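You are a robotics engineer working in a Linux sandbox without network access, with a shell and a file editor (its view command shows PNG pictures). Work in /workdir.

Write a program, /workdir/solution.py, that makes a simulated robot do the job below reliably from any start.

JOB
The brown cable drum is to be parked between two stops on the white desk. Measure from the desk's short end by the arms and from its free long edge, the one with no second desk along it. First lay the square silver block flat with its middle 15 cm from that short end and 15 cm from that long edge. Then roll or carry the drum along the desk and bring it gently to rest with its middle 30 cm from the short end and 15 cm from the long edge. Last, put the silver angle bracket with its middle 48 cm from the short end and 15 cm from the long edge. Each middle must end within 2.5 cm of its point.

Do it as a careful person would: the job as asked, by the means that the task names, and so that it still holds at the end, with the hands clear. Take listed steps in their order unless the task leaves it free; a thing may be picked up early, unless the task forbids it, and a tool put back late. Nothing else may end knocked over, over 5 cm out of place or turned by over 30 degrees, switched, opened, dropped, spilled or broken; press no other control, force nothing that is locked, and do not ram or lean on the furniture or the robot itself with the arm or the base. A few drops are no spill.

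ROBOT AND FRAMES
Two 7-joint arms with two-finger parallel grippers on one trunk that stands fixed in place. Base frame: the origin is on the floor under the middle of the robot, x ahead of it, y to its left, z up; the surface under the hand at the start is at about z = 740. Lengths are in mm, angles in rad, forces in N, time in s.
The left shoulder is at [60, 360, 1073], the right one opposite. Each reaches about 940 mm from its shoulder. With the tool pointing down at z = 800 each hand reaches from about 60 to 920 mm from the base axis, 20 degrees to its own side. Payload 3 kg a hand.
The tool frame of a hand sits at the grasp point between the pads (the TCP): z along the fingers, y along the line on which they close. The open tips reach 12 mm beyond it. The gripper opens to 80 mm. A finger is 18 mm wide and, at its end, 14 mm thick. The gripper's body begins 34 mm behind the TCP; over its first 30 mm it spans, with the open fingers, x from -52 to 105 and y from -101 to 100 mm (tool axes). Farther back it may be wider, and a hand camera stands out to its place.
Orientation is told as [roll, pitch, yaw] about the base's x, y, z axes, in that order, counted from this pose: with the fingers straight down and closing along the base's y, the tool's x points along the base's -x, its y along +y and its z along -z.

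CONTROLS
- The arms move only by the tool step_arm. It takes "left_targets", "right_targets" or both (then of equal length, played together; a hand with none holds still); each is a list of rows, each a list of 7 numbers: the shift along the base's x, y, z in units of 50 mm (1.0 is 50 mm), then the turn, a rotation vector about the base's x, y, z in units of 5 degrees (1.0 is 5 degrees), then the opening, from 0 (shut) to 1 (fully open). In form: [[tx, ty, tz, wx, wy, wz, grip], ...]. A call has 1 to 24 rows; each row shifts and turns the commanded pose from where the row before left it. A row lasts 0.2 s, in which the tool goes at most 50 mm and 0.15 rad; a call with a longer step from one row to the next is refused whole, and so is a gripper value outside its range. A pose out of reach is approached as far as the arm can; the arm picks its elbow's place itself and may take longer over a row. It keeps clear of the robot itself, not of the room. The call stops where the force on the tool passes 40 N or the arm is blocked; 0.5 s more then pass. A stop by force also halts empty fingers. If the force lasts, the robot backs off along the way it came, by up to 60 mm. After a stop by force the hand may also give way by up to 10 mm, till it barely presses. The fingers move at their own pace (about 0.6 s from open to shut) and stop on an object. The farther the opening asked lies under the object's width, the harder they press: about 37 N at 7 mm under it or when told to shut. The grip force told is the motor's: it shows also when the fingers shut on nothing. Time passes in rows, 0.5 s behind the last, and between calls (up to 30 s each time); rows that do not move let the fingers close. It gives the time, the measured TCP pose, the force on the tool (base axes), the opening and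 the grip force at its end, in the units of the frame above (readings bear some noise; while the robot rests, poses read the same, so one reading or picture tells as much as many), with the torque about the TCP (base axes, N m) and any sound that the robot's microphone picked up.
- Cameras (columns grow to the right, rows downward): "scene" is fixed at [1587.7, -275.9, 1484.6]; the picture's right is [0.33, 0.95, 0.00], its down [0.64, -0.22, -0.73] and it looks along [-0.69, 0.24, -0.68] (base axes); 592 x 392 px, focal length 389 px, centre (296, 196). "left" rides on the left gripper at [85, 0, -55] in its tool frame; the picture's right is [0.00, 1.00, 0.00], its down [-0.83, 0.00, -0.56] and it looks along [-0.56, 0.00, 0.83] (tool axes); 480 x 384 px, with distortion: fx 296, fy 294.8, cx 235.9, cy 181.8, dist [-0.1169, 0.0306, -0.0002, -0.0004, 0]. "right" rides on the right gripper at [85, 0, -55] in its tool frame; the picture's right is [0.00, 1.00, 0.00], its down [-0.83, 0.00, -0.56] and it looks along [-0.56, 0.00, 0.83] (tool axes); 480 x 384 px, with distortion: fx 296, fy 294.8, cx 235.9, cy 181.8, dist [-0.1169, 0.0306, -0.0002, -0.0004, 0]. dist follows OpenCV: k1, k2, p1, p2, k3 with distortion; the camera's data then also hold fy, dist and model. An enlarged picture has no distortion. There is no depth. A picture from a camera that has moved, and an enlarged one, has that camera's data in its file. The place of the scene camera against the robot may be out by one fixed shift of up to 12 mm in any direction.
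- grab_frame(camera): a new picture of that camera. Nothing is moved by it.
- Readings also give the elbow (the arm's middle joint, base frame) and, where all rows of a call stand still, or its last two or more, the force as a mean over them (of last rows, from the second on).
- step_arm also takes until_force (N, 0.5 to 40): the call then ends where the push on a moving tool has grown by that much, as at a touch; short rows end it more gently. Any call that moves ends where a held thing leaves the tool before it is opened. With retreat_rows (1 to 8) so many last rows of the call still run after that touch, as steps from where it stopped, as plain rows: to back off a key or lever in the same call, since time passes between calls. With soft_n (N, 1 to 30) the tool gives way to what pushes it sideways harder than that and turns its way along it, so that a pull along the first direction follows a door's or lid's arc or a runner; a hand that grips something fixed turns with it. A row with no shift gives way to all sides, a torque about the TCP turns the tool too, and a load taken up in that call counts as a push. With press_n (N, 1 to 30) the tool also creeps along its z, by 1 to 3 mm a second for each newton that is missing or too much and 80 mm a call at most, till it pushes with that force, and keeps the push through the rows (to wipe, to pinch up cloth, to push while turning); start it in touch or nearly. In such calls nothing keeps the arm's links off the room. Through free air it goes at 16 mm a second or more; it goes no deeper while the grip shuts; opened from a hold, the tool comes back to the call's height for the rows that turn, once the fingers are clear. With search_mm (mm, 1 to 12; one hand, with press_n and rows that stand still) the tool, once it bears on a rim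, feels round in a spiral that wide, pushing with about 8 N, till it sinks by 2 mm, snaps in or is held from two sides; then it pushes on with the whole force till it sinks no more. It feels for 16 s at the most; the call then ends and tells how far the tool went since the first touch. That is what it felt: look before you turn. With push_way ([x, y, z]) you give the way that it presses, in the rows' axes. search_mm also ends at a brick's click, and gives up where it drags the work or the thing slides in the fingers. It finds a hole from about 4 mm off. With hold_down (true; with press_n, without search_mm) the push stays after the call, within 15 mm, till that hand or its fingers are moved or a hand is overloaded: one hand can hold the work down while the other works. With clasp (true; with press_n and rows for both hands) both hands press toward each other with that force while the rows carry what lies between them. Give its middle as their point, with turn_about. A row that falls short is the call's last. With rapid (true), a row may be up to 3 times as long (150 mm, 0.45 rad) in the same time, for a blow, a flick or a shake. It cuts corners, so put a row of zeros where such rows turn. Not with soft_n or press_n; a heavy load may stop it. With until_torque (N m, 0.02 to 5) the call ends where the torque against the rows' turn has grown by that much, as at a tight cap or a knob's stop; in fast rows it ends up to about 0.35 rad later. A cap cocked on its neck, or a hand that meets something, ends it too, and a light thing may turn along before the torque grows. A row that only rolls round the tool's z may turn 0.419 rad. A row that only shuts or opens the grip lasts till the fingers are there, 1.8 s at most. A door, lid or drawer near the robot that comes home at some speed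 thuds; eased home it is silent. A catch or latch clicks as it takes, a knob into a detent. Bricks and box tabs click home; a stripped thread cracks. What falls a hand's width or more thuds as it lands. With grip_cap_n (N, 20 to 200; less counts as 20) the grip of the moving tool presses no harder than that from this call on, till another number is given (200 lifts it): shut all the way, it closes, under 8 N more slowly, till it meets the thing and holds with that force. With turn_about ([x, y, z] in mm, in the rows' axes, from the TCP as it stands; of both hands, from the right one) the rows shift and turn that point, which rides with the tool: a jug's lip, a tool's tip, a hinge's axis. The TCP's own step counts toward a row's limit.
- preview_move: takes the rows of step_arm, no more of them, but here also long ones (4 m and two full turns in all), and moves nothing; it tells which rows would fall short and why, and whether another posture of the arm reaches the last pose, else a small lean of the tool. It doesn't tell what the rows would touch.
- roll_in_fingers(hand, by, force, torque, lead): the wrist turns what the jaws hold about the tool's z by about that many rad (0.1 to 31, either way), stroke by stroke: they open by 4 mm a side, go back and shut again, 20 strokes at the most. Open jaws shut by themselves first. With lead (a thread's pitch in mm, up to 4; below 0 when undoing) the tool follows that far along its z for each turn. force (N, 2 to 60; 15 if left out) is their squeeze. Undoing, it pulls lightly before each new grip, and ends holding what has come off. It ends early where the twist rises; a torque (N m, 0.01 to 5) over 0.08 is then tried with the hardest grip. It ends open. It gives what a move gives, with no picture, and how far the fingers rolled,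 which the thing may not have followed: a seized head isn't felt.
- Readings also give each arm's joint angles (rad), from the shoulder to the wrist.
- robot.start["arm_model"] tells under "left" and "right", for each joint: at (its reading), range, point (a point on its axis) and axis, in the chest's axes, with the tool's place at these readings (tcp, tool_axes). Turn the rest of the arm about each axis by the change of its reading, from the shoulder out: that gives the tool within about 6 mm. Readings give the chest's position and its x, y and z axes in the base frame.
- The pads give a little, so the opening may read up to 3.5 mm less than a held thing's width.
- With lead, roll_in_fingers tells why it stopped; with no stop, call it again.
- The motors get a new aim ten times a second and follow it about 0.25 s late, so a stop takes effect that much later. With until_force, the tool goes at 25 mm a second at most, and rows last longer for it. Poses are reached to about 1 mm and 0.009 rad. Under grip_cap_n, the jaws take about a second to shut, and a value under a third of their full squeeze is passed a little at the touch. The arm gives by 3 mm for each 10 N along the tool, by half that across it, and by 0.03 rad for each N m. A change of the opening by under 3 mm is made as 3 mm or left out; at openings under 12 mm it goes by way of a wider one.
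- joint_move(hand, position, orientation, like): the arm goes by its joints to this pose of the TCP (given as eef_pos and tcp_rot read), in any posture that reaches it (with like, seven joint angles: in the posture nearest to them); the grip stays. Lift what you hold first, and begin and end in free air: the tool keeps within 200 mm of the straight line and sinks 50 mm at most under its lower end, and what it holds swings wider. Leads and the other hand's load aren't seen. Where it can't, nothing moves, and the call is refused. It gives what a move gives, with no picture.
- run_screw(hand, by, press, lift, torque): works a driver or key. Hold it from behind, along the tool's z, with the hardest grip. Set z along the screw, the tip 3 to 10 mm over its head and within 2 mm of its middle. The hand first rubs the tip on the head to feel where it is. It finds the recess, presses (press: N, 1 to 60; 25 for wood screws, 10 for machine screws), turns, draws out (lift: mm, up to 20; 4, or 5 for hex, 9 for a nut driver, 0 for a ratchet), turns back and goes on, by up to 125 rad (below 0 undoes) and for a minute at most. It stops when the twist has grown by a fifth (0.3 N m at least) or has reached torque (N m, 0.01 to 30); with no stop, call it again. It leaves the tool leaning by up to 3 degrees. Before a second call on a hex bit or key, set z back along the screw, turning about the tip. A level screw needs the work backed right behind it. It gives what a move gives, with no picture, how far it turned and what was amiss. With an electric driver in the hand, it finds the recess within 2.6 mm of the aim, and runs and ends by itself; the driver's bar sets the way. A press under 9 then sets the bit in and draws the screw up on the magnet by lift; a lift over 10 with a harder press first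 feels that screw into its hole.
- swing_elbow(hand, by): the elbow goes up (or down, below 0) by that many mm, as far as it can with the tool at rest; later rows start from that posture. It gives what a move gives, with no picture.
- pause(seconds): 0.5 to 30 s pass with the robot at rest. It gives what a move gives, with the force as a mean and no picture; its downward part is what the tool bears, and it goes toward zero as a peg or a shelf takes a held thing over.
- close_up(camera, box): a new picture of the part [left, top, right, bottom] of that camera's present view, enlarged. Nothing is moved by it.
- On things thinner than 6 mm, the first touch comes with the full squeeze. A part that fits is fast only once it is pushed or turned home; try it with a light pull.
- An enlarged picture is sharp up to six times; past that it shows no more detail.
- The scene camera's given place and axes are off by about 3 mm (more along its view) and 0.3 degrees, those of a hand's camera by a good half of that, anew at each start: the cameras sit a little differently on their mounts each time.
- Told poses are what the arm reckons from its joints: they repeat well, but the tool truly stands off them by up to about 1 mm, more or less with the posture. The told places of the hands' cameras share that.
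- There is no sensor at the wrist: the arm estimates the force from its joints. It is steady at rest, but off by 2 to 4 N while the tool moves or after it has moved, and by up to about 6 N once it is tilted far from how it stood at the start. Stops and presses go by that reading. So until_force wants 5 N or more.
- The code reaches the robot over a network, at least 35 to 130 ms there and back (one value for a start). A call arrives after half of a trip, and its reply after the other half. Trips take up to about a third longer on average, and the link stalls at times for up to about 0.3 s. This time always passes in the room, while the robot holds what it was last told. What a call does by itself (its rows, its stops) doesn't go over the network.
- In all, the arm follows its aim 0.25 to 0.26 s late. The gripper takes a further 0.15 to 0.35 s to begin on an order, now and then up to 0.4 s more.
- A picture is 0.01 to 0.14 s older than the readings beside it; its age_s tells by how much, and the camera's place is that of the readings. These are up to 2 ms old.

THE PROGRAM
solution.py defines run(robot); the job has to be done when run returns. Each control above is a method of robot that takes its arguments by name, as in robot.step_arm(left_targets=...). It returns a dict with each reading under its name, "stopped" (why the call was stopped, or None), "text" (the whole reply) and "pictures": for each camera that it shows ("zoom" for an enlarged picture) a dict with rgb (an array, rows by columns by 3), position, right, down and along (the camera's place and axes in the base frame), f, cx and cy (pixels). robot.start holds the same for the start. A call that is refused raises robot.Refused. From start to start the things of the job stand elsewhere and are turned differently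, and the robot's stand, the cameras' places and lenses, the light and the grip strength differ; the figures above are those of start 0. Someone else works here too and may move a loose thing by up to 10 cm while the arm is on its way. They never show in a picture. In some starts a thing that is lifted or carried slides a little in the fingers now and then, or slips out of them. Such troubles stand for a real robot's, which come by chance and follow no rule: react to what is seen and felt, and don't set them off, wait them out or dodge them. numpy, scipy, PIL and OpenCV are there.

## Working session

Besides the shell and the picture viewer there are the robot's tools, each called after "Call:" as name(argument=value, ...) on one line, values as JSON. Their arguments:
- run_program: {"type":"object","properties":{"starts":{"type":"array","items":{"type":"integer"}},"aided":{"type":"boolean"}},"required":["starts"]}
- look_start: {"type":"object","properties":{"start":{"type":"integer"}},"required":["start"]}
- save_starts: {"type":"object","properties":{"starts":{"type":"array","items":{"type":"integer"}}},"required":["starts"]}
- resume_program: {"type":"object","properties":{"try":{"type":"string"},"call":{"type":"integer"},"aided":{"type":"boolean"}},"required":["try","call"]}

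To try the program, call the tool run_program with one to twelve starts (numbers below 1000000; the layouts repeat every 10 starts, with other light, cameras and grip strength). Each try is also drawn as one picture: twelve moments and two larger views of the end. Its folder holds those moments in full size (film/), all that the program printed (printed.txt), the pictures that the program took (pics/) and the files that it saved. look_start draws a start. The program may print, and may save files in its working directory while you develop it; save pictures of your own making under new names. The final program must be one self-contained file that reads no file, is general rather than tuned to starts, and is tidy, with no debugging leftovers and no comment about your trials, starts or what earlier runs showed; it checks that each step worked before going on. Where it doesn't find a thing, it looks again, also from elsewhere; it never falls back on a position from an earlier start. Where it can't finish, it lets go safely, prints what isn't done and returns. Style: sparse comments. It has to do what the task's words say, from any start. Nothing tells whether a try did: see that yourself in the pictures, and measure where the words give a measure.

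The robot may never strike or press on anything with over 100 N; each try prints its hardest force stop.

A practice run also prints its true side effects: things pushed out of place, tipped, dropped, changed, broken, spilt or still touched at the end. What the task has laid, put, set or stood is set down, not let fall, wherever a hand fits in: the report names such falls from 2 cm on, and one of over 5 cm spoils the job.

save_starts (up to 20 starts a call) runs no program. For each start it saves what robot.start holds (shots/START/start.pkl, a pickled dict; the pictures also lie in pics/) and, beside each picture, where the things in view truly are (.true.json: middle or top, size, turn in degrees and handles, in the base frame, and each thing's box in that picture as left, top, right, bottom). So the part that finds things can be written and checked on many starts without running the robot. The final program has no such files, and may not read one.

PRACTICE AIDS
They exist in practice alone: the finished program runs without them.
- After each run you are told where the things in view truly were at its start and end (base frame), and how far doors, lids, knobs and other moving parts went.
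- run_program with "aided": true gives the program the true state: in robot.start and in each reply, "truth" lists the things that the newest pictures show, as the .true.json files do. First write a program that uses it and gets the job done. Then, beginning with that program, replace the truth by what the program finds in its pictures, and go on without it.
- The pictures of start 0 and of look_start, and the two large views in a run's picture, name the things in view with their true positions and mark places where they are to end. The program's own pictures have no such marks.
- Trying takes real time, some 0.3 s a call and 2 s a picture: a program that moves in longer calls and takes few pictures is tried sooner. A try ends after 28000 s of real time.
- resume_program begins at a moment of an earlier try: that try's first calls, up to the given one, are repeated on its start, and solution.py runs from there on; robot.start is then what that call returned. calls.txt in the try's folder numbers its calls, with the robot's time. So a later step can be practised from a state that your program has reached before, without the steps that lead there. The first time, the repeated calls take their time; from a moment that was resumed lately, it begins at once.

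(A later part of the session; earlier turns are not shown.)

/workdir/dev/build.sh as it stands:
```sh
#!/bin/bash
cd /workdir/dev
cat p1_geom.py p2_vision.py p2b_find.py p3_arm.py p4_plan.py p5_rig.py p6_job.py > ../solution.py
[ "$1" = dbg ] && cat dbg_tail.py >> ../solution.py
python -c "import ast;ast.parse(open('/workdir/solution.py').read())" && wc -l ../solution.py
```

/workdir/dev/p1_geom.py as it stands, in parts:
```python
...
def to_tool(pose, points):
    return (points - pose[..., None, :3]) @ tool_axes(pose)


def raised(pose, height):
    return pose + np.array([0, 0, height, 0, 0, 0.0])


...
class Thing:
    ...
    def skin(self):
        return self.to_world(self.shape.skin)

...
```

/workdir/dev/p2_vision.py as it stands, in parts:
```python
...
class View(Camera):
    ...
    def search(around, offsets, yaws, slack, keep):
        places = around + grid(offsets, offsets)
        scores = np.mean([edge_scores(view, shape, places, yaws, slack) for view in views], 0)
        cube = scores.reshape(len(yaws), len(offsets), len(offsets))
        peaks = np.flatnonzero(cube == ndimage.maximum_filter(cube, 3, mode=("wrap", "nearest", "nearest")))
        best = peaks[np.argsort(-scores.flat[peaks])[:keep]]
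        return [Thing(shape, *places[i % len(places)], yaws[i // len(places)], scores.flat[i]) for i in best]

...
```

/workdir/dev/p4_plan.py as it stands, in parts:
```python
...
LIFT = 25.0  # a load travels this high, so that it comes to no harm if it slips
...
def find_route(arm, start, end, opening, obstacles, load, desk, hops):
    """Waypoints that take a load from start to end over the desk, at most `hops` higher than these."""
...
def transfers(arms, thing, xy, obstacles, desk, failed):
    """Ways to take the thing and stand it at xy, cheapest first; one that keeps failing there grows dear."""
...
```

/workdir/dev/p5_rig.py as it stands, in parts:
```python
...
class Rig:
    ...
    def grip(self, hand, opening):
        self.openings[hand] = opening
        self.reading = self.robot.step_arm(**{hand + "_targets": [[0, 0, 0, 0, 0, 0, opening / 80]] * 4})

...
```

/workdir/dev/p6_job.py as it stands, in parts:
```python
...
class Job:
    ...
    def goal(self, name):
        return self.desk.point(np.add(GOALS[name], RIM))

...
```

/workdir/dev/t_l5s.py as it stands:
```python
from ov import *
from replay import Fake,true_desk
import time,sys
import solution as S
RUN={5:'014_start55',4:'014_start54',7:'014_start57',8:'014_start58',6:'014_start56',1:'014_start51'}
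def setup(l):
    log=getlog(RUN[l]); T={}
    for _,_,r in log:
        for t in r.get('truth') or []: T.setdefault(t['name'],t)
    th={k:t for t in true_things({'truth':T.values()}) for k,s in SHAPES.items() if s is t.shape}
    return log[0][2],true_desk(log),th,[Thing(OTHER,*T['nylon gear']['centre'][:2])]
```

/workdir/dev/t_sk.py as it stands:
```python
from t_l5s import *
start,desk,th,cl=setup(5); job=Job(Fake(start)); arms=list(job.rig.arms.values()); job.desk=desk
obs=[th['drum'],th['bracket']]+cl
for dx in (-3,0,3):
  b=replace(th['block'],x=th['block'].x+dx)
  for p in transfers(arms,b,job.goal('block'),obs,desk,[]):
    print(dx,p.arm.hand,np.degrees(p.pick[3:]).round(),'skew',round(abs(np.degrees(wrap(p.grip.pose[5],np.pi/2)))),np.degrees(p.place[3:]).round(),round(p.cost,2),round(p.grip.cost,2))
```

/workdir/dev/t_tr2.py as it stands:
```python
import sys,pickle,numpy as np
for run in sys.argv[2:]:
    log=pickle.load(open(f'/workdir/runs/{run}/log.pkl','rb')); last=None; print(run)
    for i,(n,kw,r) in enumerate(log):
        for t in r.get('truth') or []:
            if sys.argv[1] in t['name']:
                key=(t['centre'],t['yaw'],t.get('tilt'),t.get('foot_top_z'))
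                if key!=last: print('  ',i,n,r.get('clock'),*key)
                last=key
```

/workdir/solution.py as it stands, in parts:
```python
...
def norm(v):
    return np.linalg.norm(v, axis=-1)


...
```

Call:
run_program(starts=[902215,7005,8005,8015,8025,8035,8045,8055,8065,8075,8085,8095], aided=true)

```text
start 902215: the program ran to its end; ended at 143 s after 82 calls; force stops 0; side effects: none; picture: runs/040_start902215/film.png
truly, at the start (base frame, mm): motor mount block middle [663.0, 18.0, 748.0], turned 129.0 degrees; white desk top [950.0, -50.0, 740.0], turned 90.0 degrees; cable drum middle [748.0, 18.0, 838.0], turned 90.0 degrees; angle bracket middle [698.0, 339.0, 765.0], turned -71.0 degrees
truly, at the end (base frame, mm): motor mount block middle [741.0, -390.0, 748.0], turned 88.0 degrees; white desk top [950.0, -50.0, 740.0], turned 90.0 degrees; cable drum middle [743.0, -237.0, 838.0], turned 90.0 degrees; angle bracket middle [742.0, -63.0, 765.0], turned -90.0 degrees
The block stands 3 mm from its point.
The drum stands 2 mm from its point.
The bracket stands 0 mm from its point.
Done.

start 7005: the program ran to its end; ended at 144 s after 86 calls; force stops 0; side effects: none; picture: runs/040_start7005/film.png
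truly, at the start (base frame, mm): motor mount block middle [663.0, 18.0, 748.0], turned 129.0 degrees; white desk top [950.0, -50.0, 740.0], turned 90.0 degrees; cable drum middle [748.0, 18.0, 838.0], turned 90.0 degrees; angle bracket middle [698.0, 339.0, 765.0], turned -71.0 degrees
truly, at the end (base frame, mm): motor mount block middle [736.0, -383.0, 748.0], turned 63.0 degrees; white desk top [950.0, -50.0, 740.0], turned 90.0 degrees; cable drum middle [748.0, -238.0, 838.0], turned 90.0 degrees; angle bracket middle [748.0, -60.0, 765.0], turned -89.0 degrees
The block stands 9 mm from its point.
The drum stands 1 mm from its point.
The bracket stands 1 mm from its point.
Done.

start 8005: the program ran to its end; ended at 171 s after 99 calls; force stops 0; side effects: none; picture: runs/040_start8005/film.png
truly, at the start (base frame, mm): motor mount block middle [663.0, 18.0, 748.0], turned 129.0 degrees; white desk top [950.0, -50.0, 740.0], turned 90.0 degrees; cable drum middle [748.0, 18.0, 838.0], turned 90.0 degrees; angle bracket middle [698.0, 339.0, 765.0], turned -71.0 degrees
truly, at the end (base frame, mm): motor mount block middle [745.0, -387.0, 748.0], turned 90.0 degrees; white desk top [950.0, -50.0, 740.0], turned 90.0 degrees; cable drum middle [749.0, -237.0, 838.0], turned 91.0 degrees; angle bracket middle [747.0, -60.0, 765.0], turned -90.0 degrees
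The block stands 12 mm from its point.
The block stands 2 mm from its point.
The drum stands 2 mm from its point.
The bracket stands 3 mm from its point.
Done.

start 8015: the program ran to its end; ended at 208 s after 138 calls; force stops 0; side effects: none; picture: runs/040_start8015/film.png
truly, at the start (base frame, mm): motor mount block middle [663.0, 18.0, 748.0], turned 129.0 degrees; white desk top [950.0, -50.0, 740.0], turned 90.0 degrees; cable drum middle [748.0, 18.0, 838.0], turned 90.0 degrees; angle bracket middle [698.0, 339.0, 765.0], turned -71.0 degrees
truly, at the end (base frame, mm): motor mount block middle [747.0, -384.0, 748.0], turned 90.0 degrees; white desk top [950.0, -50.0, 740.0], turned 90.0 degrees; cable drum middle [746.0, -234.0, 838.0], turned 90.0 degrees; angle bracket middle [745.0, -57.0, 765.0], turned -90.0 degrees
Looking again: a move was stopped (stopped in row 6 (right hand): the held thing left the tool; the commanded pose is now the measured one).
Looking again: a move was stopped (stopped in row 8 (right hand): the held thing left the tool; the commanded pose is now the measured one).
The block stands 2 mm from its point.
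The drum stands 3 mm from its point.
The bracket stands 2 mm from its point.
Done.

start 8025: the program ran to its end; ended at 330 s after 242 calls; force stops 0; side effects: none; picture: runs/040_start8025/film.png
truly, at the start (base frame, mm): motor mount block middle [663.0, 18.0, 748.0], turned 129.0 degrees; white desk top [950.0, -50.0, 740.0], turned 90.0 degrees; cable drum middle [748.0, 18.0, 838.0], turned 90.0 degrees; angle bracket middle [698.0, 339.0, 765.0], turned -71.0 degrees
truly, at the end (base frame, mm): motor mount block middle [743.0, -388.0, 748.0], turned 90.0 degrees; white desk top [950.0, -50.0, 740.0], turned 90.0 degrees; cable drum middle [744.0, -230.0, 838.0], turned 89.0 degrees; angle bracket middle [745.0, -56.0, 765.0], turned -90.0 degrees
Looking again: the block is no longer where it was.
Looking again: a move was stopped (stopped in row 1 (right hand): the held thing left the tool; the commanded pose is now the measured one).
Looking again: a move was stopped (stopped in row 12 (right hand): the held thing left the tool; the commanded pose is now the measured one).
Looking again: a move was stopped (stopped in row 11 (right hand): the held thing left the tool; the commanded pose is now the measured one).
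The block stands 2 mm from its point.
Looking again: the drum has slid in the fingers.
The drum stands 10 mm from its point.
The bracket stands 2 mm from its point.
Done.

start 8035: the program ran to its end; ended at 139 s after 80 calls; force stops 0; side effects: none; picture: runs/040_start8035/film.png
truly, at the start (base frame, mm): motor mount block middle [663.0, 18.0, 748.0], turned 129.0 degrees; white desk top [950.0, -50.0, 740.0], turned 90.0 degrees; cable drum middle [748.0, 18.0, 838.0], turned 90.0 degrees; angle bracket middle [698.0, 339.0, 765.0], turned -71.0 degrees
truly, at the end (base frame, mm): motor mount block middle [737.0, -379.0, 748.0], turned 59.0 degrees; white desk top [950.0, -50.0, 740.0], turned 90.0 degrees; cable drum middle [747.0, -235.0, 840.0], turned 90.0 degrees; angle bracket middle [747.0, -58.0, 765.0], turned -90.0 degrees
The block stands 9 mm from its point.
The drum stands 3 mm from its point.
The bracket stands 1 mm from its point.
Done.

start 8045: the program ran to its end; ended at 192 s after 121 calls; force stops 0; side effects: none; picture: runs/040_start8045/film.png
truly, at the start (base frame, mm): motor mount block middle [663.0, 18.0, 748.0], turned 129.0 degrees; white desk top [950.0, -50.0, 740.0], turned 90.0 degrees; cable drum middle [748.0, 18.0, 838.0], turned 90.0 degrees; angle bracket middle [698.0, 339.0, 765.0], turned -71.0 degrees
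truly, at the end (base frame, mm): motor mount block middle [748.0, -392.0, 748.0], turned 90.0 degrees; white desk top [950.0, -50.0, 740.0], turned 90.0 degrees; cable drum middle [744.0, -236.0, 840.0], turned 90.0 degrees; angle bracket middle [746.0, -65.0, 765.0], turned -90.0 degrees
Looking again: the fingers did not get round the block.
The block stands 3 mm from its point.
The drum stands 1 mm from its point.
The bracket stands 1 mm from its point.
Done.

start 8055: the program ran to its end; ended at 143 s after 85 calls; force stops 0; side effects: none; picture: runs/040_start8055/film.png
truly, at the start (base frame, mm): motor mount block middle [663.0, 18.0, 748.0], turned 129.0 degrees; white desk top [950.0, -50.0, 740.0], turned 90.0 degrees; cable drum middle [748.0, 18.0, 838.0], turned 90.0 degrees; angle bracket middle [698.0, 339.0, 765.0], turned -71.0 degrees
truly, at the end (base frame, mm): motor mount block middle [747.0, -387.0, 748.0], turned 89.0 degrees; white desk top [950.0, -50.0, 740.0], turned 90.0 degrees; cable drum middle [748.0, -234.0, 840.0], turned 90.0 degrees; angle bracket middle [751.0, -61.0, 765.0], turned -90.0 degrees
The block stands 1 mm from its point.
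The drum stands 4 mm from its point.
The bracket stands 1 mm from its point.
Done.

start 8065: the program ran to its end; ended at 143 s after 88 calls; force stops 0; side effects: none; picture: runs/040_start8065/film.png
truly, at the start (base frame, mm): motor mount block middle [663.0, 18.0, 748.0], turned 129.0 degrees; white desk top [950.0, -50.0, 740.0], turned 90.0 degrees; cable drum middle [748.0, 18.0, 838.0], turned 90.0 degrees; angle bracket middle [698.0, 339.0, 765.0], turned -71.0 degrees
truly, at the end (base frame, mm): motor mount block middle [745.0, -381.0, 748.0], turned 89.0 degrees; white desk top [950.0, -50.0, 740.0], turned 90.0 degrees; cable drum middle [746.0, -233.0, 838.0], turned 90.0 degrees; angle bracket middle [746.0, -51.0, 765.0], turned -90.0 degrees
The block stands 3 mm from its point.
The drum stands 1 mm from its point.
The bracket stands 4 mm from its point.
Done.

start 8075: the program ran to its end; ended at 170 s after 98 calls; force stops 0; side effects: none; picture: runs/040_start8075/film.png
truly, at the start (base frame, mm): motor mount block middle [663.0, 18.0, 748.0], turned 129.0 degrees; white desk top [950.0, -50.0, 740.0], turned 90.0 degrees; cable drum middle [748.0, 18.0, 838.0], turned 90.0 degrees; angle bracket middle [698.0, 339.0, 765.0], turned -71.0 degrees
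truly, at the end (base frame, mm): motor mount block middle [747.0, -387.0, 748.0], turned 90.0 degrees; white desk top [950.0, -50.0, 740.0], turned 90.0 degrees; cable drum middle [748.0, -235.0, 838.0], turned 90.0 degrees; angle bracket middle [745.0, -58.0, 765.0], turned -90.0 degrees
The block stands 12 mm from its point.
The block stands 2 mm from its point.
The drum stands 2 mm from its point.
The bracket stands 2 mm from its point.
Done.

start 8085: the program ran to its end; ended at 201 s after 132 calls; force stops 0; side effects: none; picture: runs/040_start8085/film.png
truly, at the start (base frame, mm): motor mount block middle [663.0, 18.0, 748.0], turned 129.0 degrees; white desk top [950.0, -50.0, 740.0], turned 90.0 degrees; cable drum middle [748.0, 18.0, 838.0], turned 90.0 degrees; angle bracket middle [698.0, 339.0, 765.0], turned -71.0 degrees
truly, at the end (base frame, mm): motor mount block middle [747.0, -386.0, 748.0], turned 91.0 degrees; white desk top [950.0, -50.0, 740.0], turned 90.0 degrees; cable drum middle [748.0, -235.0, 840.0], turned 90.0 degrees; angle bracket middle [745.0, -56.0, 765.0], turned -90.0 degrees
Looking again: the block is no longer where it was.
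Looking again: a move was stopped (stopped in row 9 (right hand): the held thing left the tool; the commanded pose is now the measured one).
The block stands 1 mm from its point.
The drum stands 2 mm from its point.
The bracket stands 2 mm from its point.
Done.

start 8095: the program ran to its end; ended at 244 s after 150 calls; force stops 0; side effects: none; picture: runs/040_start8095/film.png
truly, at the start (base frame, mm): motor mount block middle [663.0, 18.0, 748.0], turned 129.0 degrees; white desk top [950.0, -50.0, 740.0], turned 90.0 degrees; cable drum middle [748.0, 18.0, 838.0], turned 90.0 degrees; angle bracket middle [698.0, 339.0, 765.0], turned -71.0 degrees
truly, at the end (base frame, mm): motor mount block middle [744.0, -388.0, 748.0], turned -180.0 degrees; white desk top [950.0, -50.0, 740.0], turned 90.0 degrees; cable drum middle [744.0, -232.0, 838.0], turned 90.0 degrees; angle bracket middle [744.0, -58.0, 765.0], turned -90.0 degrees
Looking again: a move was stopped (stopped in row 8 (right hand): the held thing left the tool; the commanded pose is now the measured one).
The block stands 283 mm from its point.
Looking again: a move was stopped (stopped in row 11 (right hand): the held thing left the tool; the commanded pose is now the measured one).
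The block stands 0 mm from its point.
The drum stands 5 mm from its point.
The bracket stands 1 mm from its point.
Done.
```

```bash
cd /workdir/dev; ./build.sh; cd /workdir; python - <<'E'
import glob,re,ast,numpy as np
for f in sorted(glob.glob('runs/040*/notes.txt')):
    L=open(f).read().split('\n')
    idx=[i for i,l in enumerate(L) if l.startswith('  PLAN')]+[len(L)]
    for a,b in zip(idx,idx[1:]):
        m=re.match(r'  PLAN block (\w+) open=78 pick=(\[.*?\]) (\[.*?\])',L[a])
        if not m: continue
        rot=ast.literal_eval(m[3]); seg=L[a+1:b]
        cut=[i for i,l in enumerate(seg) if l.startswith('>>>')]
        seg=seg[:cut[0]+1] if cut else seg
        fits=[re.search(r'yaw=(-?\d+) score',l) for l in seg if 'fit motor' in l]
        ws=[(g[1]) for l in seg if (g:=re.search(r' w=([\d.]+) g=([\d.]+)',l)) and float(g[2])>10]
        if not ws: continue
        sk=abs((rot[2]-int(fits[0][1])+45)%90-45) if fits else None
        print(f[5:-10],'pitch',rot[1],'skew',sk,ws,seg[-1][4:70])
E
```

```text
1314 ../solution.py
040_start7005 pitch -20.0 skew 30.0 ['40.0', '40.0', '40.0', '40.0', '40.0', '39.7'] The block stands 9 mm from its point.
040_start8005 pitch -20.0 skew 28.0 ['39.5', '39.5', '39.5', '39.5', '39.5', '39.5'] The block stands 12 mm from its point.
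040_start8015 pitch -20.0 skew 28.0 ['54.0', '54.0', '54.0', '0.0'] Looking again: a move was stopped (stopped in row 6 (right hand): 
040_start8015 pitch -20.0 skew 30.0 ['54.0', '54.0', '0.0'] Looking again: a move was stopped (stopped in row 8 (right hand): 
040_start8015 pitch -20.0 skew 30.0 ['53.8', '53.8', '53.8', '53.8', '53.8'] The block stands 2 mm from its point.
040_start8025 pitch -10.0 skew 45.0 ['55.8'] Looking again: a move was stopped (stopped in row 1 (right hand): 
040_start8025 pitch -10.0 skew 29.0 ['53.6', '53.6', '53.6'] Looking again: a move was stopped (stopped in row 12 (right hand):
040_start8035 pitch -20.0 skew 30.0 ['39.5', '39.5', '39.5', '39.5', '39.5', '39.5'] The block stands 9 mm from its point.
040_start8045 pitch -10.0 skew 45.0 ['55.6', '55.6', '55.6', '55.6', '55.6', '55.6'] The block stands 3 mm from its point.
040_start8055 pitch -20.0 skew 30.0 ['53.3', '53.3', '53.3', '53.3', '53.3', '53.3'] The block stands 1 mm from its point.
040_start8065 pitch -20.0 skew 30.0 ['53.0', '53.0', '53.0', '53.0', '53.0', '53.0'] The block stands 3 mm from its point.
040_start8075 pitch -20.0 skew 29.0 ['40.0', '40.0', '40.0', '40.0', '40.0', '40.0'] The block stands 12 mm from its point.
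040_start8085 pitch 0.0 skew 44.0 ['55.8', '55.8', '55.8', '55.8', '55.8', '0.0'] Looking again: a move was stopped (stopped in row 9 (right hand): 
040_start8095 pitch -20.0 skew 28.0 ['53.6', '53.6'] Looking again: a move was stopped (stopped in row 8 (right hand): 
040_start8095 pitch -20.0 skew 30.0 ['53.4', '53.4', '53.4', '53.4', '53.4'] The block stands 283 mm from its point.
040_start902215 pitch -20.0 skew 28.0 ['53.0', '53.0', '53.0', '53.0', '53.0', '53.0'] The block stands 3 mm from its point.
```

```bash
cd /workdir; grep -B12 -A1 "did not get round" runs/040_start8045/notes.txt | cut -c1-260; grep PLAN runs/040_start8045/notes.txt | cut -c1-200; cd dev; python t_tr2.py block 040_start8045 | head -12;  python t_tr2.py drum 040_start8045 | head -4; grep "PLAN\|>>>" ../runs/040_start8095/notes.txt | cut -c1-200; python t_tr2.py block 040_start8095 | head -14; cat >> t_sk.py <<'E'
for p in transfers(arms,th['block'],job.goal('block'),obs,desk,[]):
    load=to_tool(p.place,p.target.skin())
    print([(lambda r:r and len(r))(find_route(p.arm,raised(p.pick,LIFT),raised(p.place,LIFT),p.grip.widths[1],obs,load,desk,h)) for h in ((0,),(0,55))])
E
python t_sk.py | tail -2
```

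```text
    fit motor mount block n=1 reach=30 at [660.0, 23.0] -> [661.4, 14.5] yaw=37 score=0.88 err=[-1.6, -3.5] dyaw=-1.5 z=748.0 tilt=0
  PLAN block right open=78 pick=[659.0, 14.0, 757.0] [0.0, -20.0, 7.0] place=[745.0, -389.0, 757.0] [0.0, -20.0, -30.0] via=[[659.0, -39.0, 782.0], [660.0, -249.0, 782.0]] cost=7.1 clutter=[[995.0, -160.0]] corner=[589.8, -544.4] yaw=90.1
[26] t=36.3 right n=2 [641, 12, 1000] [0, 0, 7] F=[-0.8, 1.5, 1.1] w=80.0 g=0.1 q=[0.6, 0.5, 0.0, 1.6, -0.0, 1.1, 0.4]  stop=None
[27] close_up {'camera': 'right', 'box': [41, 72, 409, 366]}
    fit cable drum n=1 reach=63 at [747.0, 14.0] -> [746.4, 14.4] yaw=90 score=0.91 err=[-1.6, -3.6] dyaw=0.0 z=838.0 tilt=0
[28] close_up {'camera': 'right', 'box': [151, 35, 321, 171]}
    fit motor mount block n=1 reach=30 at [661.0, 14.0] -> [661.8, 14.5] yaw=37 score=0.89 err=[-1.2, -3.5] dyaw=-1.5 z=748.0 tilt=0
[29] t=39.4 right n=11 [640, 12, 809] [0, -20, 8] F=[-0.8, 1.0, 3.9] w=80.0 g=0.0 q=[0.7, 0.7, -0.1, 1.9, -0.2, 0.3, 0.7]  stop=None
[30] close_up {'camera': 'right', 'box': [55, 41, 419, 333]}
    fit motor mount block n=1 reach=30 at [662.0, 14.0] -> [661.1, 14.5] yaw=39 score=0.78 err=[-1.9, -3.5] dyaw=-0.4 z=748.0 tilt=0
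[31] t=40.5 right n=2 [640, 11, 809] [0, -20, 8] F=[-0.2, 0.9, 2.9] w=80.0 g=0.1 q=[0.7, 0.7, -0.1, 1.9, -0.3, 0.3, 0.7]  stop=None
[32] t=43.4 right n=6 [655, 14, 770] [0, -20, 9] F=[-0.6, 1.4, 3.6] w=80.0 g=0.0 q=[0.7, 0.8, -0.1, 1.8, -0.2, 0.2, 0.7] 10 stop=stopped in row 6 (right hand): the force on the tool changed by as much as was asked; the commanded pose now lies on the row's line
>>> Looking again: the fingers did not get round the block.
[33] t=45.1 right n=6 [636, 11, 821] [0, -20, 9] F=[-0.1, 0.4, 1.4] w=80.0 g=0.1 q=[0.7, 0.7, -0.1, 1.9, -0.3, 0.3, 0.7]  stop=None
  PLAN block right open=78 pick=[658.0, 23.0, 757.0] [0.0, -20.0, 11.0] place=[745.0, -389.0, 757.0] [0.0, -20.0, -30.0] via=[[659.0, -249.0, 782.0]] cost=7.5 clutter=[[995.0, -160.0]] corner=[589.8, 
  PLAN block right open=78 pick=[659.0, 14.0, 757.0] [0.0, -20.0, 7.0] place=[745.0, -389.0, 757.0] [0.0, -20.0, -30.0] via=[[659.0, -39.0, 782.0], [660.0, -249.0, 782.0]] cost=7.1 clutter=[[995.0, -1
  PLAN block right open=78 pick=[637.0, 93.0, 756.0] [0.0, -10.0, -6.0] place=[746.0, -389.0, 756.0] [0.0, -10.0, -45.0] via=[[637.0, -320.0, 781.0]] cost=3.8 clutter=[[982.0, -151.0]] corner=[589.8, 
  PLAN drum right open=80 pick=[746.0, 15.0, 910.0] [0.0, -10.0, 90.0] place=[746.0, -240.0, 910.0] [0.0, -10.0, 90.0] via=[] cost=0.7 clutter=[[982.0, -151.0]] corner=[589.8, -544.4] yaw=90.1
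  PLAN bracket left open=36 pick=[678.0, 327.0, 767.0] [0.0, -10.0, -71.0] place=[723.0, -60.0, 767.0] [0.0, -10.0, -90.0] via=[] cost=0.7 clutter=[[982.0, -151.0]] corner=[589.8, -544.4] yaw=90.1
  PLAN bracket left open=36 pick=[675.0, 336.0, 767.0] [0.0, -10.0, -72.0] place=[723.0, -60.0, 767.0] [0.0, -10.0, -90.0] via=[] cost=0.7 clutter=[[982.0, -151.0]] corner=[589.8, -544.4] yaw=90.1
040_start8045
   0 start 0.0 [663.0, 18.0, 748.0] 129.0 0 [740.0, 756.0]
   32 step_arm 43.4 [642.0, 91.0, 748.0] 129.0 0 [740.0, 756.0]
   33 step_arm 45.1 [641.0, 91.0, 748.0] 129.0 0 [740.0, 756.0]
   63 step_arm 84.0 [641.0, 89.0, 748.0] 129.0 0 [740.0, 756.0]
   64 step_arm 85.2 [641.0, 88.0, 772.0] 129.0 0 [764.0, 780.0]
   65 step_arm 89.8 [642.0, -116.0, 772.0] 129.0 0 [764.0, 780.0]
   66 step_arm 94.3 [641.0, -319.0, 771.0] 128.0 0 [763.0, 780.0]
   67 step_arm 99.1 [749.0, -392.0, 773.0] 90.0 0 [764.0, 781.0]
   68 step_arm 102.0 [748.0, -392.0, 748.0] 90.0 0 [740.0, 756.0]
040_start8045
   0 start 0.0 [748.0, 18.0, 838.0] 90.0 0 [740.0, 936.0]
   80 step_arm 122.1 [750.0, 18.0, 838.0] 90.0 1 [740.0, 937.0]
   82 step_arm 123.4 [749.0, 18.0, 862.0] 90.0 1 [764.0, 961.0]
  PLAN block right open=78 pick=[660.0, 19.0, 757.0] [0.0, -20.0, 9.0] place=[742.0, -384.0, 757.0] [0.0, -20.0, -30.0] via=[[660.0, -244.0, 782.0]] cost=7.3 clutter=[[985.0, -150.0]] corner=[586.8, -
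>>> Looking again: a move was stopped (stopped in row 8 (right hand): the held thing left the tool; the commanded pose is now the measured one).
  PLAN block right open=78 pick=[663.0, -26.0, 757.0] [0.0, -20.0, -1.0] place=[664.0, -118.0, 757.0] [0.0, -20.0, 60.0] via=[[664.0, -188.0, 782.0]] cost=7.2 clutter=[[999.0, -162.0]] corner=[586.8, 
>>> The block stands 283 mm from its point.
  PLAN block right open=66 pick=[666.0, -114.0, 756.0] [0.0, -10.0, 89.0] place=[744.0, -386.0, 756.0] [0.0, -10.0, 90.0] via=[] cost=2.6 clutter=[[999.0, -162.0]] corner=[586.8, -539.5] yaw=90.0
>>> Looking again: a move was stopped (stopped in row 11 (right hand): the held thing left the tool; the commanded pose is now the measured one).
  PLAN block right open=66 pick=[689.0, -190.0, 754.0] [0.0, 0.0, 94.0] place=[744.0, -385.0, 754.0] [0.0, 0.0, 90.0] via=[] cost=0.2 clutter=[[984.0, -152.0]] corner=[586.8, -539.5] yaw=90.0
>>> The block stands 0 mm from its point.
  PLAN drum right open=80 pick=[749.0, 23.0, 910.0] [0.0, -10.0, 90.0] place=[744.0, -235.0, 910.0] [0.0, -10.0, 90.0] via=[] cost=0.9 clutter=[[984.0, -152.0]] corner=[586.8, -539.5] yaw=90.0
>>> The drum stands 5 mm from its point.
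  PLAN bracket left open=36 pick=[676.0, 336.0, 767.0] [0.0, -10.0, -72.0] place=[720.0, -55.0, 767.0] [0.0, -10.0, -90.0] via=[] cost=0.8 clutter=[[984.0, -152.0]] corner=[586.8, -539.5] yaw=90.0
>>> The bracket stands 1 mm from its point.
>>> Done.
040_start8095
   0 start 0.0 [663.0, 18.0, 748.0] 129.0 0 [740.0, 756.0]
   25 step_arm 35.0 [663.0, 18.0, 748.0] 128.0 0 [740.0, 756.0]
   26 step_arm 36.3 [663.0, 19.0, 772.0] 128.0 1 [764.0, 780.0]
   27 step_arm 38.6 [666.0, -27.0, 748.0] 119.0 0 [740.0, 756.0]
   52 step_arm 81.2 [666.0, -26.0, 748.0] 119.0 0 [740.0, 756.0]
   53 step_arm 82.4 [666.0, -26.0, 773.0] 118.0 1 [765.0, 782.0]
   54 step_arm 86.4 [666.0, -187.0, 772.0] 149.0 0 [764.0, 780.0]
   55 step_arm 90.5 [665.0, -116.0, 772.0] 180.0 0 [764.0, 780.0]
   56 swing_elbow 92.4 [665.0, -117.0, 772.0] 180.0 0 [764.0, 780.0]
   57 step_arm 95.3 [665.0, -116.0, 748.0] 180.0 0 [740.0, 756.0]
   71 step_arm 114.8 [666.0, -115.0, 773.0] 180.0 0 [765.0, 781.0]
   72 step_arm 117.3 [691.0, -190.0, 748.0] -176.0 0 [740.0, 756.0]
   97 step_arm 150.0 [692.0, -190.0, 748.0] -177.0 0 [740.0, 756.0]
[None, None]
[3, 3]
```

```bash
cd /workdir/dev; cp bak36/p4_plan.py .; ./build.sh; cmp ../solution.py solution_v35.py && echo identical
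```

```text
1313 ../solution.py
identical
```

Call:
run_program(starts=[9100,9111,9122,9133,9144,9155,9166,9177,9188,9199,9202,9213])

```text
start 9100: the program ran to its end; ended at 114 s after 75 calls; force stops 0; side effects: none; picture: runs/041_start9100/film.png
truly, at the start (base frame, mm): motor mount block middle [622.0, -146.0, 748.0], turned -13.0 degrees; white desk top [900.0, 100.0, 740.0], turned 90.0 degrees; cable drum middle [707.0, 99.0, 838.0], turned 90.0 degrees; angle bracket middle [649.0, 286.0, 765.0], turned 135.0 degrees; nylon gear middle [950.0, -241.0, 747.0], turned 90.0 degrees
truly, at the end (base frame, mm): motor mount block middle [692.0, -236.0, 748.0], turned 0.0 degrees; white desk top [900.0, 100.0, 740.0], turned 90.0 degrees; cable drum middle [693.0, -89.0, 838.0], turned 90.0 degrees; angle bracket middle [694.0, 91.0, 765.0], turned 90.0 degrees
The block stands 1 mm from its point.
The drum stands 1 mm from its point.
The bracket stands 1 mm from its point.
Done.

start 9111: the program ran to its end; ended at 130 s after 83 calls; force stops 0; side effects: none; picture: runs/041_start9111/film.png
truly, at the start (base frame, mm): motor mount block middle [693.0, -136.0, 748.0], turned -47.0 degrees; white desk top [900.0, 0.0, 740.0], turned 90.0 degrees; cable drum middle [725.0, 66.0, 838.0], turned 90.0 degrees; angle bracket middle [670.0, 335.0, 765.0], turned -46.0 degrees
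truly, at the end (base frame, mm): motor mount block middle [697.0, -336.0, 748.0], turned -90.0 degrees; white desk top [900.0, 0.0, 740.0], turned 90.0 degrees; cable drum middle [696.0, -184.0, 838.0], turned 90.0 degrees; angle bracket middle [697.0, -6.0, 765.0], turned -90.0 degrees
The block stands 1 mm from its point.
The drum stands 1 mm from its point.
The bracket stands 2 mm from its point.
Done.

start 9122: the program ran to its end; ended at 340 s after 225 calls; force stops 0; side effects: none; picture: runs/041_start9122/film.png
truly, at the start (base frame, mm): motor mount block middle [571.0, 15.0, 748.0], turned 46.0 degrees; white desk top [700.0, -250.0, 740.0], turned 0.0 degrees; cable drum middle [617.0, -363.0, 838.0], turned 0.0 degrees; angle bracket middle [861.0, -183.0, 765.0], turned -62.0 degrees; nylon gear middle [383.0, -300.0, 747.0], turned 0.0 degrees
truly, at the end (base frame, mm): motor mount block middle [365.0, -48.0, 748.0], turned 90.0 degrees; white desk top [700.0, -250.0, 740.0], turned 0.0 degrees; cable drum middle [513.0, -51.0, 840.0], turned -1.0 degrees; angle bracket middle [693.0, -47.0, 765.0], turned 76.0 degrees; nylon gear middle [383.0, -300.0, 747.0], turned 0.0 degrees
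The block stands 1 mm from its point.
Looking again: the drum has slid in the fingers.
Looking again: the drum has slid in the fingers.
Looking again: the drum has slid in the fingers.
The drum stands 2 mm from its point.
The bracket stands 0 mm from its point.
Done.

start 9133: the program ran to its end; ended at 144 s after 94 calls; force stops 0; side effects: none; picture: runs/041_start9133/film.png
truly, at the start (base frame, mm): motor mount block middle [598.0, 86.0, 748.0], turned 60.0 degrees; white desk top [900.0, 0.0, 740.0], turned 90.0 degrees; cable drum middle [845.0, 146.0, 838.0], turned 90.0 degrees; angle bracket middle [690.0, 242.0, 765.0], turned 159.0 degrees
truly, at the end (base frame, mm): motor mount block middle [698.0, -337.0, 748.0], turned 90.0 degrees; white desk top [900.0, 0.0, 740.0], turned 90.0 degrees; cable drum middle [701.0, -192.0, 838.0], turned 90.0 degrees; angle bracket middle [700.0, -12.0, 765.0], turned 90.0 degrees
The block stands 1 mm from its point.
The drum stands 3 mm from its point.
The bracket stands 2 mm from its point.
Done.

start 9144: the program ran to its end; ended at 153 s after 83 calls; force stops 0; side effects: none; picture: runs/041_start9144/film.png
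truly, at the start (base frame, mm): motor mount block middle [456.0, -18.0, 748.0], turned -159.0 degrees; white desk top [700.0, -200.0, 740.0], turned 0.0 degrees; cable drum middle [642.0, -28.0, 838.0], turned 0.0 degrees; angle bracket middle [779.0, 115.0, 765.0], turned 62.0 degrees; nylon gear middle [450.0, -185.0, 747.0], turned 0.0 degrees
truly, at the end (base frame, mm): motor mount block middle [365.0, 3.0, 748.0], turned -179.0 degrees; white desk top [700.0, -200.0, 740.0], turned 0.0 degrees; cable drum middle [517.0, 2.0, 838.0], turned 0.0 degrees; angle bracket middle [693.0, 2.0, 765.0], turned -180.0 degrees
The block stands 1 mm from its point.
The drum stands 3 mm from its point.
The bracket stands 1 mm from its point.
Done.

start 9155: the program ran to its end; ended at 143 s after 85 calls; force stops 0; side effects: none; picture: runs/041_start9155/film.png
truly, at the start (base frame, mm): motor mount block middle [663.0, 18.0, 748.0], turned 129.0 degrees; white desk top [950.0, -50.0, 740.0], turned 90.0 degrees; cable drum middle [748.0, 18.0, 838.0], turned 90.0 degrees; angle bracket middle [698.0, 339.0, 765.0], turned -71.0 degrees
truly, at the end (base frame, mm): motor mount block middle [749.0, -388.0, 748.0], turned 89.0 degrees; white desk top [950.0, -50.0, 740.0], turned 90.0 degrees; cable drum middle [747.0, -237.0, 840.0], turned 90.0 degrees; angle bracket middle [750.0, -57.0, 765.0], turned -90.0 degrees
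The block stands 1 mm from its point.
The drum stands 1 mm from its point.
The bracket stands 1 mm from its point.
Done.

start 9166: the program ran to its end; ended at 207 s after 147 calls; force stops 0; side effects: none; picture: runs/041_start9166/film.png
truly, at the start (base frame, mm): motor mount block middle [802.0, -78.0, 748.0], turned -56.0 degrees; white desk top [900.0, 0.0, 740.0], turned 90.0 degrees; cable drum middle [853.0, 101.0, 838.0], turned 90.0 degrees; angle bracket middle [747.0, 328.0, 765.0], turned -35.0 degrees
truly, at the end (base frame, mm): motor mount block middle [694.0, -337.0, 748.0], turned -90.0 degrees; white desk top [900.0, 0.0, 740.0], turned 90.0 degrees; cable drum middle [693.0, -189.0, 838.0], turned 91.0 degrees; angle bracket middle [692.0, -8.0, 765.0], turned -89.0 degrees
Looking again: the block is no longer where it was.
The block stands 2 mm from its point.
Looking again: the drum has slid in the fingers.
The drum stands 1 mm from its point.
The bracket stands 1 mm from its point.
Done.

start 9177: the program ran to its end; ended at 119 s after 75 calls; force stops 0; side effects: none; picture: runs/041_start9177/film.png
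truly, at the start (base frame, mm): motor mount block middle [688.0, -245.0, 748.0], turned 67.0 degrees; white desk top [900.0, 0.0, 740.0], turned 90.0 degrees; cable drum middle [779.0, -78.0, 838.0], turned 90.0 degrees; angle bracket middle [743.0, 400.0, 765.0], turned -51.0 degrees
truly, at the end (base frame, mm): motor mount block middle [699.0, -333.0, 748.0], turned 90.0 degrees; white desk top [900.0, 0.0, 740.0], turned 90.0 degrees; cable drum middle [699.0, -183.0, 838.0], turned 90.0 degrees; angle bracket middle [699.0, -6.0, 765.0], turned -90.0 degrees
The block stands 2 mm from its point.
The drum stands 2 mm from its point.
The bracket stands 1 mm from its point.
Done.

start 9188: the program ran to its end; ended at 147 s after 86 calls; force stops 0; side effects: none; picture: runs/041_start9188/film.png
truly, at the start (base frame, mm): motor mount block middle [539.0, -56.0, 748.0], turned -100.0 degrees; white desk top [700.0, -200.0, 740.0], turned 0.0 degrees; cable drum middle [750.0, -64.0, 838.0], turned 0.0 degrees; angle bracket middle [756.0, 20.0, 765.0], turned 126.0 degrees; nylon gear middle [360.0, -250.0, 747.0], turned 0.0 degrees
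truly, at the end (base frame, mm): motor mount block middle [367.0, 3.0, 748.0], turned -90.0 degrees; white desk top [700.0, -200.0, 740.0], turned 0.0 degrees; cable drum middle [513.0, 5.0, 840.0], turned 0.0 degrees; angle bracket middle [691.0, 1.0, 765.0], turned 30.0 degrees
The block stands 2 mm from its point.
The drum stands 1 mm from its point.
The bracket stands 2 mm from its point.
Done.

start 9199: the program ran to its end; ended at 149 s after 85 calls; force stops 0; side effects: none; picture: runs/041_start9199/film.png
truly, at the start (base frame, mm): motor mount block middle [580.0, -188.0, 748.0], turned -170.0 degrees; white desk top [700.0, -150.0, 740.0], turned 0.0 degrees; cable drum middle [828.0, -380.0, 838.0], turned 0.0 degrees; angle bracket middle [650.0, -109.0, 765.0], turned 64.0 degrees; nylon gear middle [450.0, -338.0, 747.0], turned 0.0 degrees
truly, at the end (base frame, mm): motor mount block middle [362.0, 51.0, 748.0], turned 179.0 degrees; white desk top [700.0, -150.0, 740.0], turned 0.0 degrees; cable drum middle [513.0, 52.0, 838.0], turned 0.0 degrees; angle bracket middle [691.0, 52.0, 765.0], turned 61.0 degrees; nylon gear middle [450.0, -338.0, 747.0], turned 0.0 degrees
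truly, parts that move: blue tool box lid turns from 0 (shut) to 100 (open) degrees: -0 at the start, -0 to -0 on the way, -0 at the end
The block stands 2 mm from its point.
The drum stands 2 mm from its point.
The bracket stands 1 mm from its point.
Done.

start 9202: the program ran to its end; ended at 171 s after 109 calls; force stops 0; side effects: none; picture: runs/041_start9202/film.png
truly, at the start (base frame, mm): motor mount block middle [571.0, 15.0, 748.0], turned 46.0 degrees; white desk top [700.0, -250.0, 740.0], turned 0.0 degrees; cable drum middle [617.0, -363.0, 838.0], turned 0.0 degrees; angle bracket middle [861.0, -183.0, 765.0], turned -62.0 degrees; nylon gear middle [383.0, -300.0, 747.0], turned 0.0 degrees
truly, at the end (base frame, mm): motor mount block middle [364.0, -46.0, 748.0], turned 90.0 degrees; white desk top [700.0, -250.0, 740.0], turned 0.0 degrees; cable drum middle [511.0, -46.0, 838.0], turned 0.0 degrees; angle bracket middle [695.0, -46.0, 765.0], turned 59.0 degrees; nylon gear middle [383.0, -300.0, 747.0], turned 0.0 degrees
Looking again: the block is no longer where it was.
The block stands 2 mm from its point.
The drum stands 4 mm from its point.
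The bracket stands 2 mm from its point.
Done.

start 9213: the program ran to its end; ended at 147 s after 87 calls; force stops 0; side effects: none; picture: runs/041_start9213/film.png
truly, at the start (base frame, mm): motor mount block middle [598.0, 86.0, 748.0], turned 60.0 degrees; white desk top [900.0, 0.0, 740.0], turned 90.0 degrees; cable drum middle [845.0, 146.0, 838.0], turned 90.0 degrees; angle bracket middle [690.0, 242.0, 765.0], turned 159.0 degrees
truly, at the end (base frame, mm): motor mount block middle [697.0, -339.0, 748.0], turned 91.0 degrees; white desk top [900.0, 0.0, 740.0], turned 90.0 degrees; cable drum middle [697.0, -187.0, 838.0], turned 89.0 degrees; angle bracket middle [699.0, -11.0, 765.0], turned 90.0 degrees
The block stands 2 mm from its point.
The drum stands 2 mm from its point.
The bracket stands 1 mm from its point.
Done.
```

```bash
cd /workdir; python - <<'E'
import numpy as np,glob
G={0:[(699,-237),(699,-87),(699,93)],5:[(749,-387),(749,-237),(749,-57)],2:[(363,-49),(513,-49),(693,-49)],9:[(363,51),(513,51),(693,51)]}
for l in (1,3,6,7): G[l]=[(699,-337),(699,-187),(699,-7)]
for l in (4,8): G[l]=[(363,1),(513,1),(693,1)]
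E={7000:[(695,-238),(692,-86),(693,90)],7001:[(691,-340),(688,-183),(687,-14)],7002:[(364,-49),(515,-49),(690,-47)],7003:[(699,-335),(698,-184),(697,-6)],
7004:[(363,-1),(511,-3),(693,-2)],7005:[(737,-382),(748,-237),(748,-60)],7006:[(696,-337),(694,-188),(694,-11)],7007:[(696,-335),(697,-187),(697,-12)],
7008:[(361,4),(516,4),(691,6)],7009:[(362,57),(513,57),(693,57)],7015:[(749,-390),(746,-239),(748,-60)],7014:[(364,1),(514,3),(689,1)],
902215:[(747,-391),(748,-236),(748,-64)],413386:[(698,-338),(699,-190),(699,-9)],285570:[(696,-238),(696,-87),(695,95)],736641:[(699,-334),(697,-183),(695,-3)],
124492:[(363,-49),(514,-49),(690,-49)],857723:[(697,-334),(699,-182),(697,-5)],369954:[(359,4),(514,4),(690,4)],591105:[(748,-385),(749,-236),(750,-60)],
648816:[(695,-338),(694,-189),(694,-6)],270037:[(697,-339),(697,-191),(696,-9)],983348:[(360,2),(517,0),(695,2)],415569:[(363,57),(514,56),(695,54)],
9100:[(692,-236),(693,-89),(694,91)],9111:[(697,-336),(696,-184),(697,-6)],9122:[(365,-48),(513,-51),(693,-47)],9133:[(698,-337),(701,-192),(700,-12)],
9144:[(365,3),(517,2),(693,2)],9155:[(749,-388),(747,-237),(750,-57)],9166:[(694,-337),(693,-189),(692,-8)],9177:[(699,-333),(699,-183),(699,-6)],
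9188:[(367,3),(513,5),(691,1)],9199:[(362,51),(513,52),(691,52)],9202:[(364,-46),(511,-46),(695,-46)],9213:[(697,-339),(697,-187),(699,-11)]}
m={s:np.linalg.norm(np.array(e)-np.array(G[s%10]),axis=1).max() for s,e in E.items()}
print(len(m),'worst',sorted([(round(v,1),s) for s,v in m.items()])[-3:])
fs=[f for p in ('035','036','041') for f in glob.glob(f'runs/{p}_*/printed.txt')]
for key in ('left the tool','has slid','no longer','Done.'):
    c=[open(f).read().count(key) for f in fs]; print(key,len(fs),'tries',sum(x>0 for x in c),'events',sum(c))
E
cmp solution.py runs/041_start9213/solution.py && echo same
```

```text
36 worst [(np.float64(7.1), 902215), (np.float64(13.0), 7005), (np.float64(13.9), 7001)]
left the tool 36 tries 4 events 5
has slid 36 tries 5 events 10
no longer 36 tries 4 events 4
Done. 36 tries 36 events 36
same
```

View /workdir/runs/041_start9122/film.png

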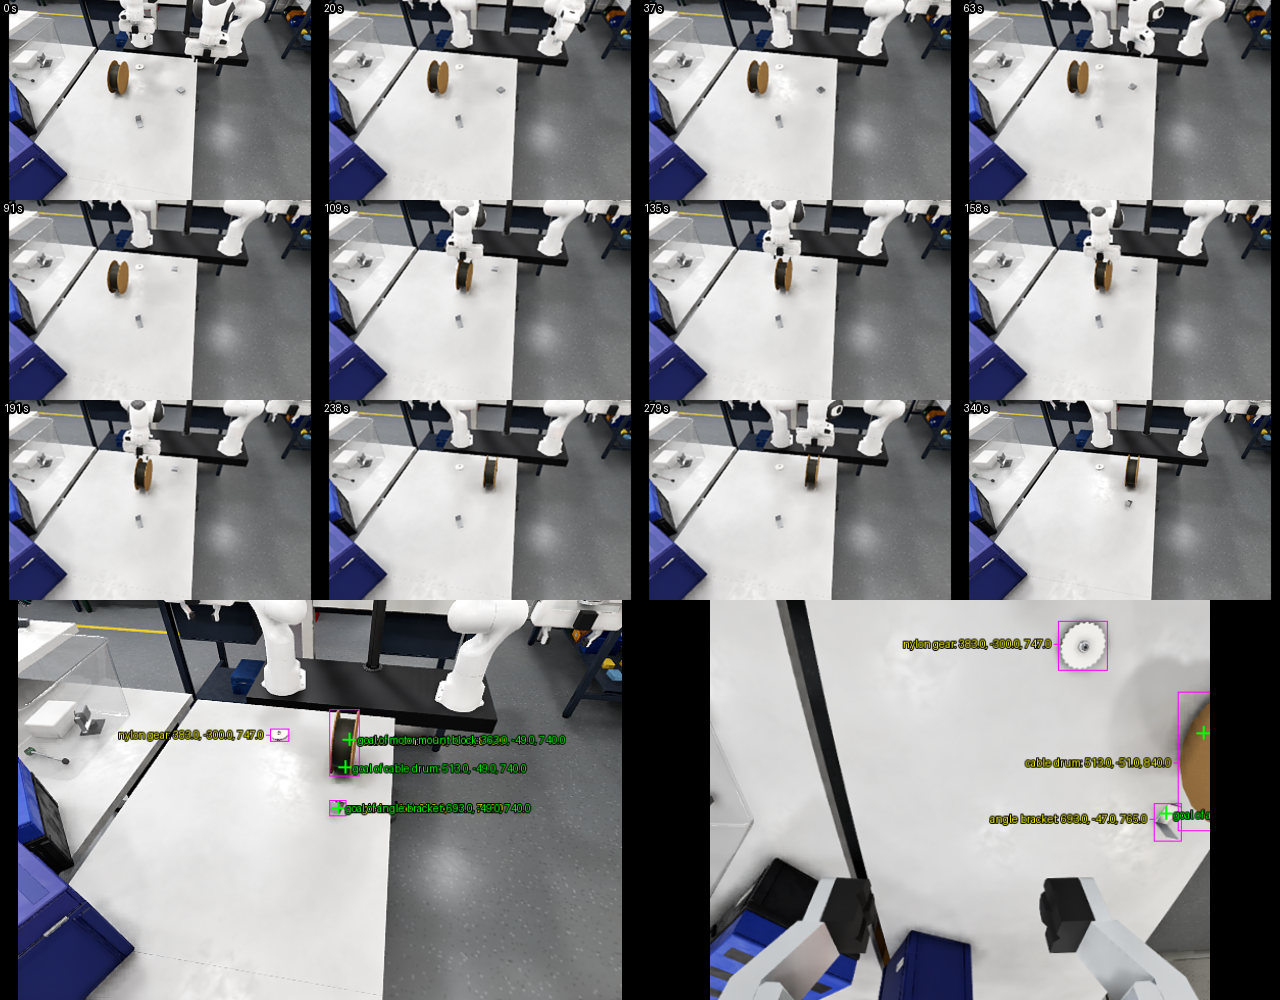

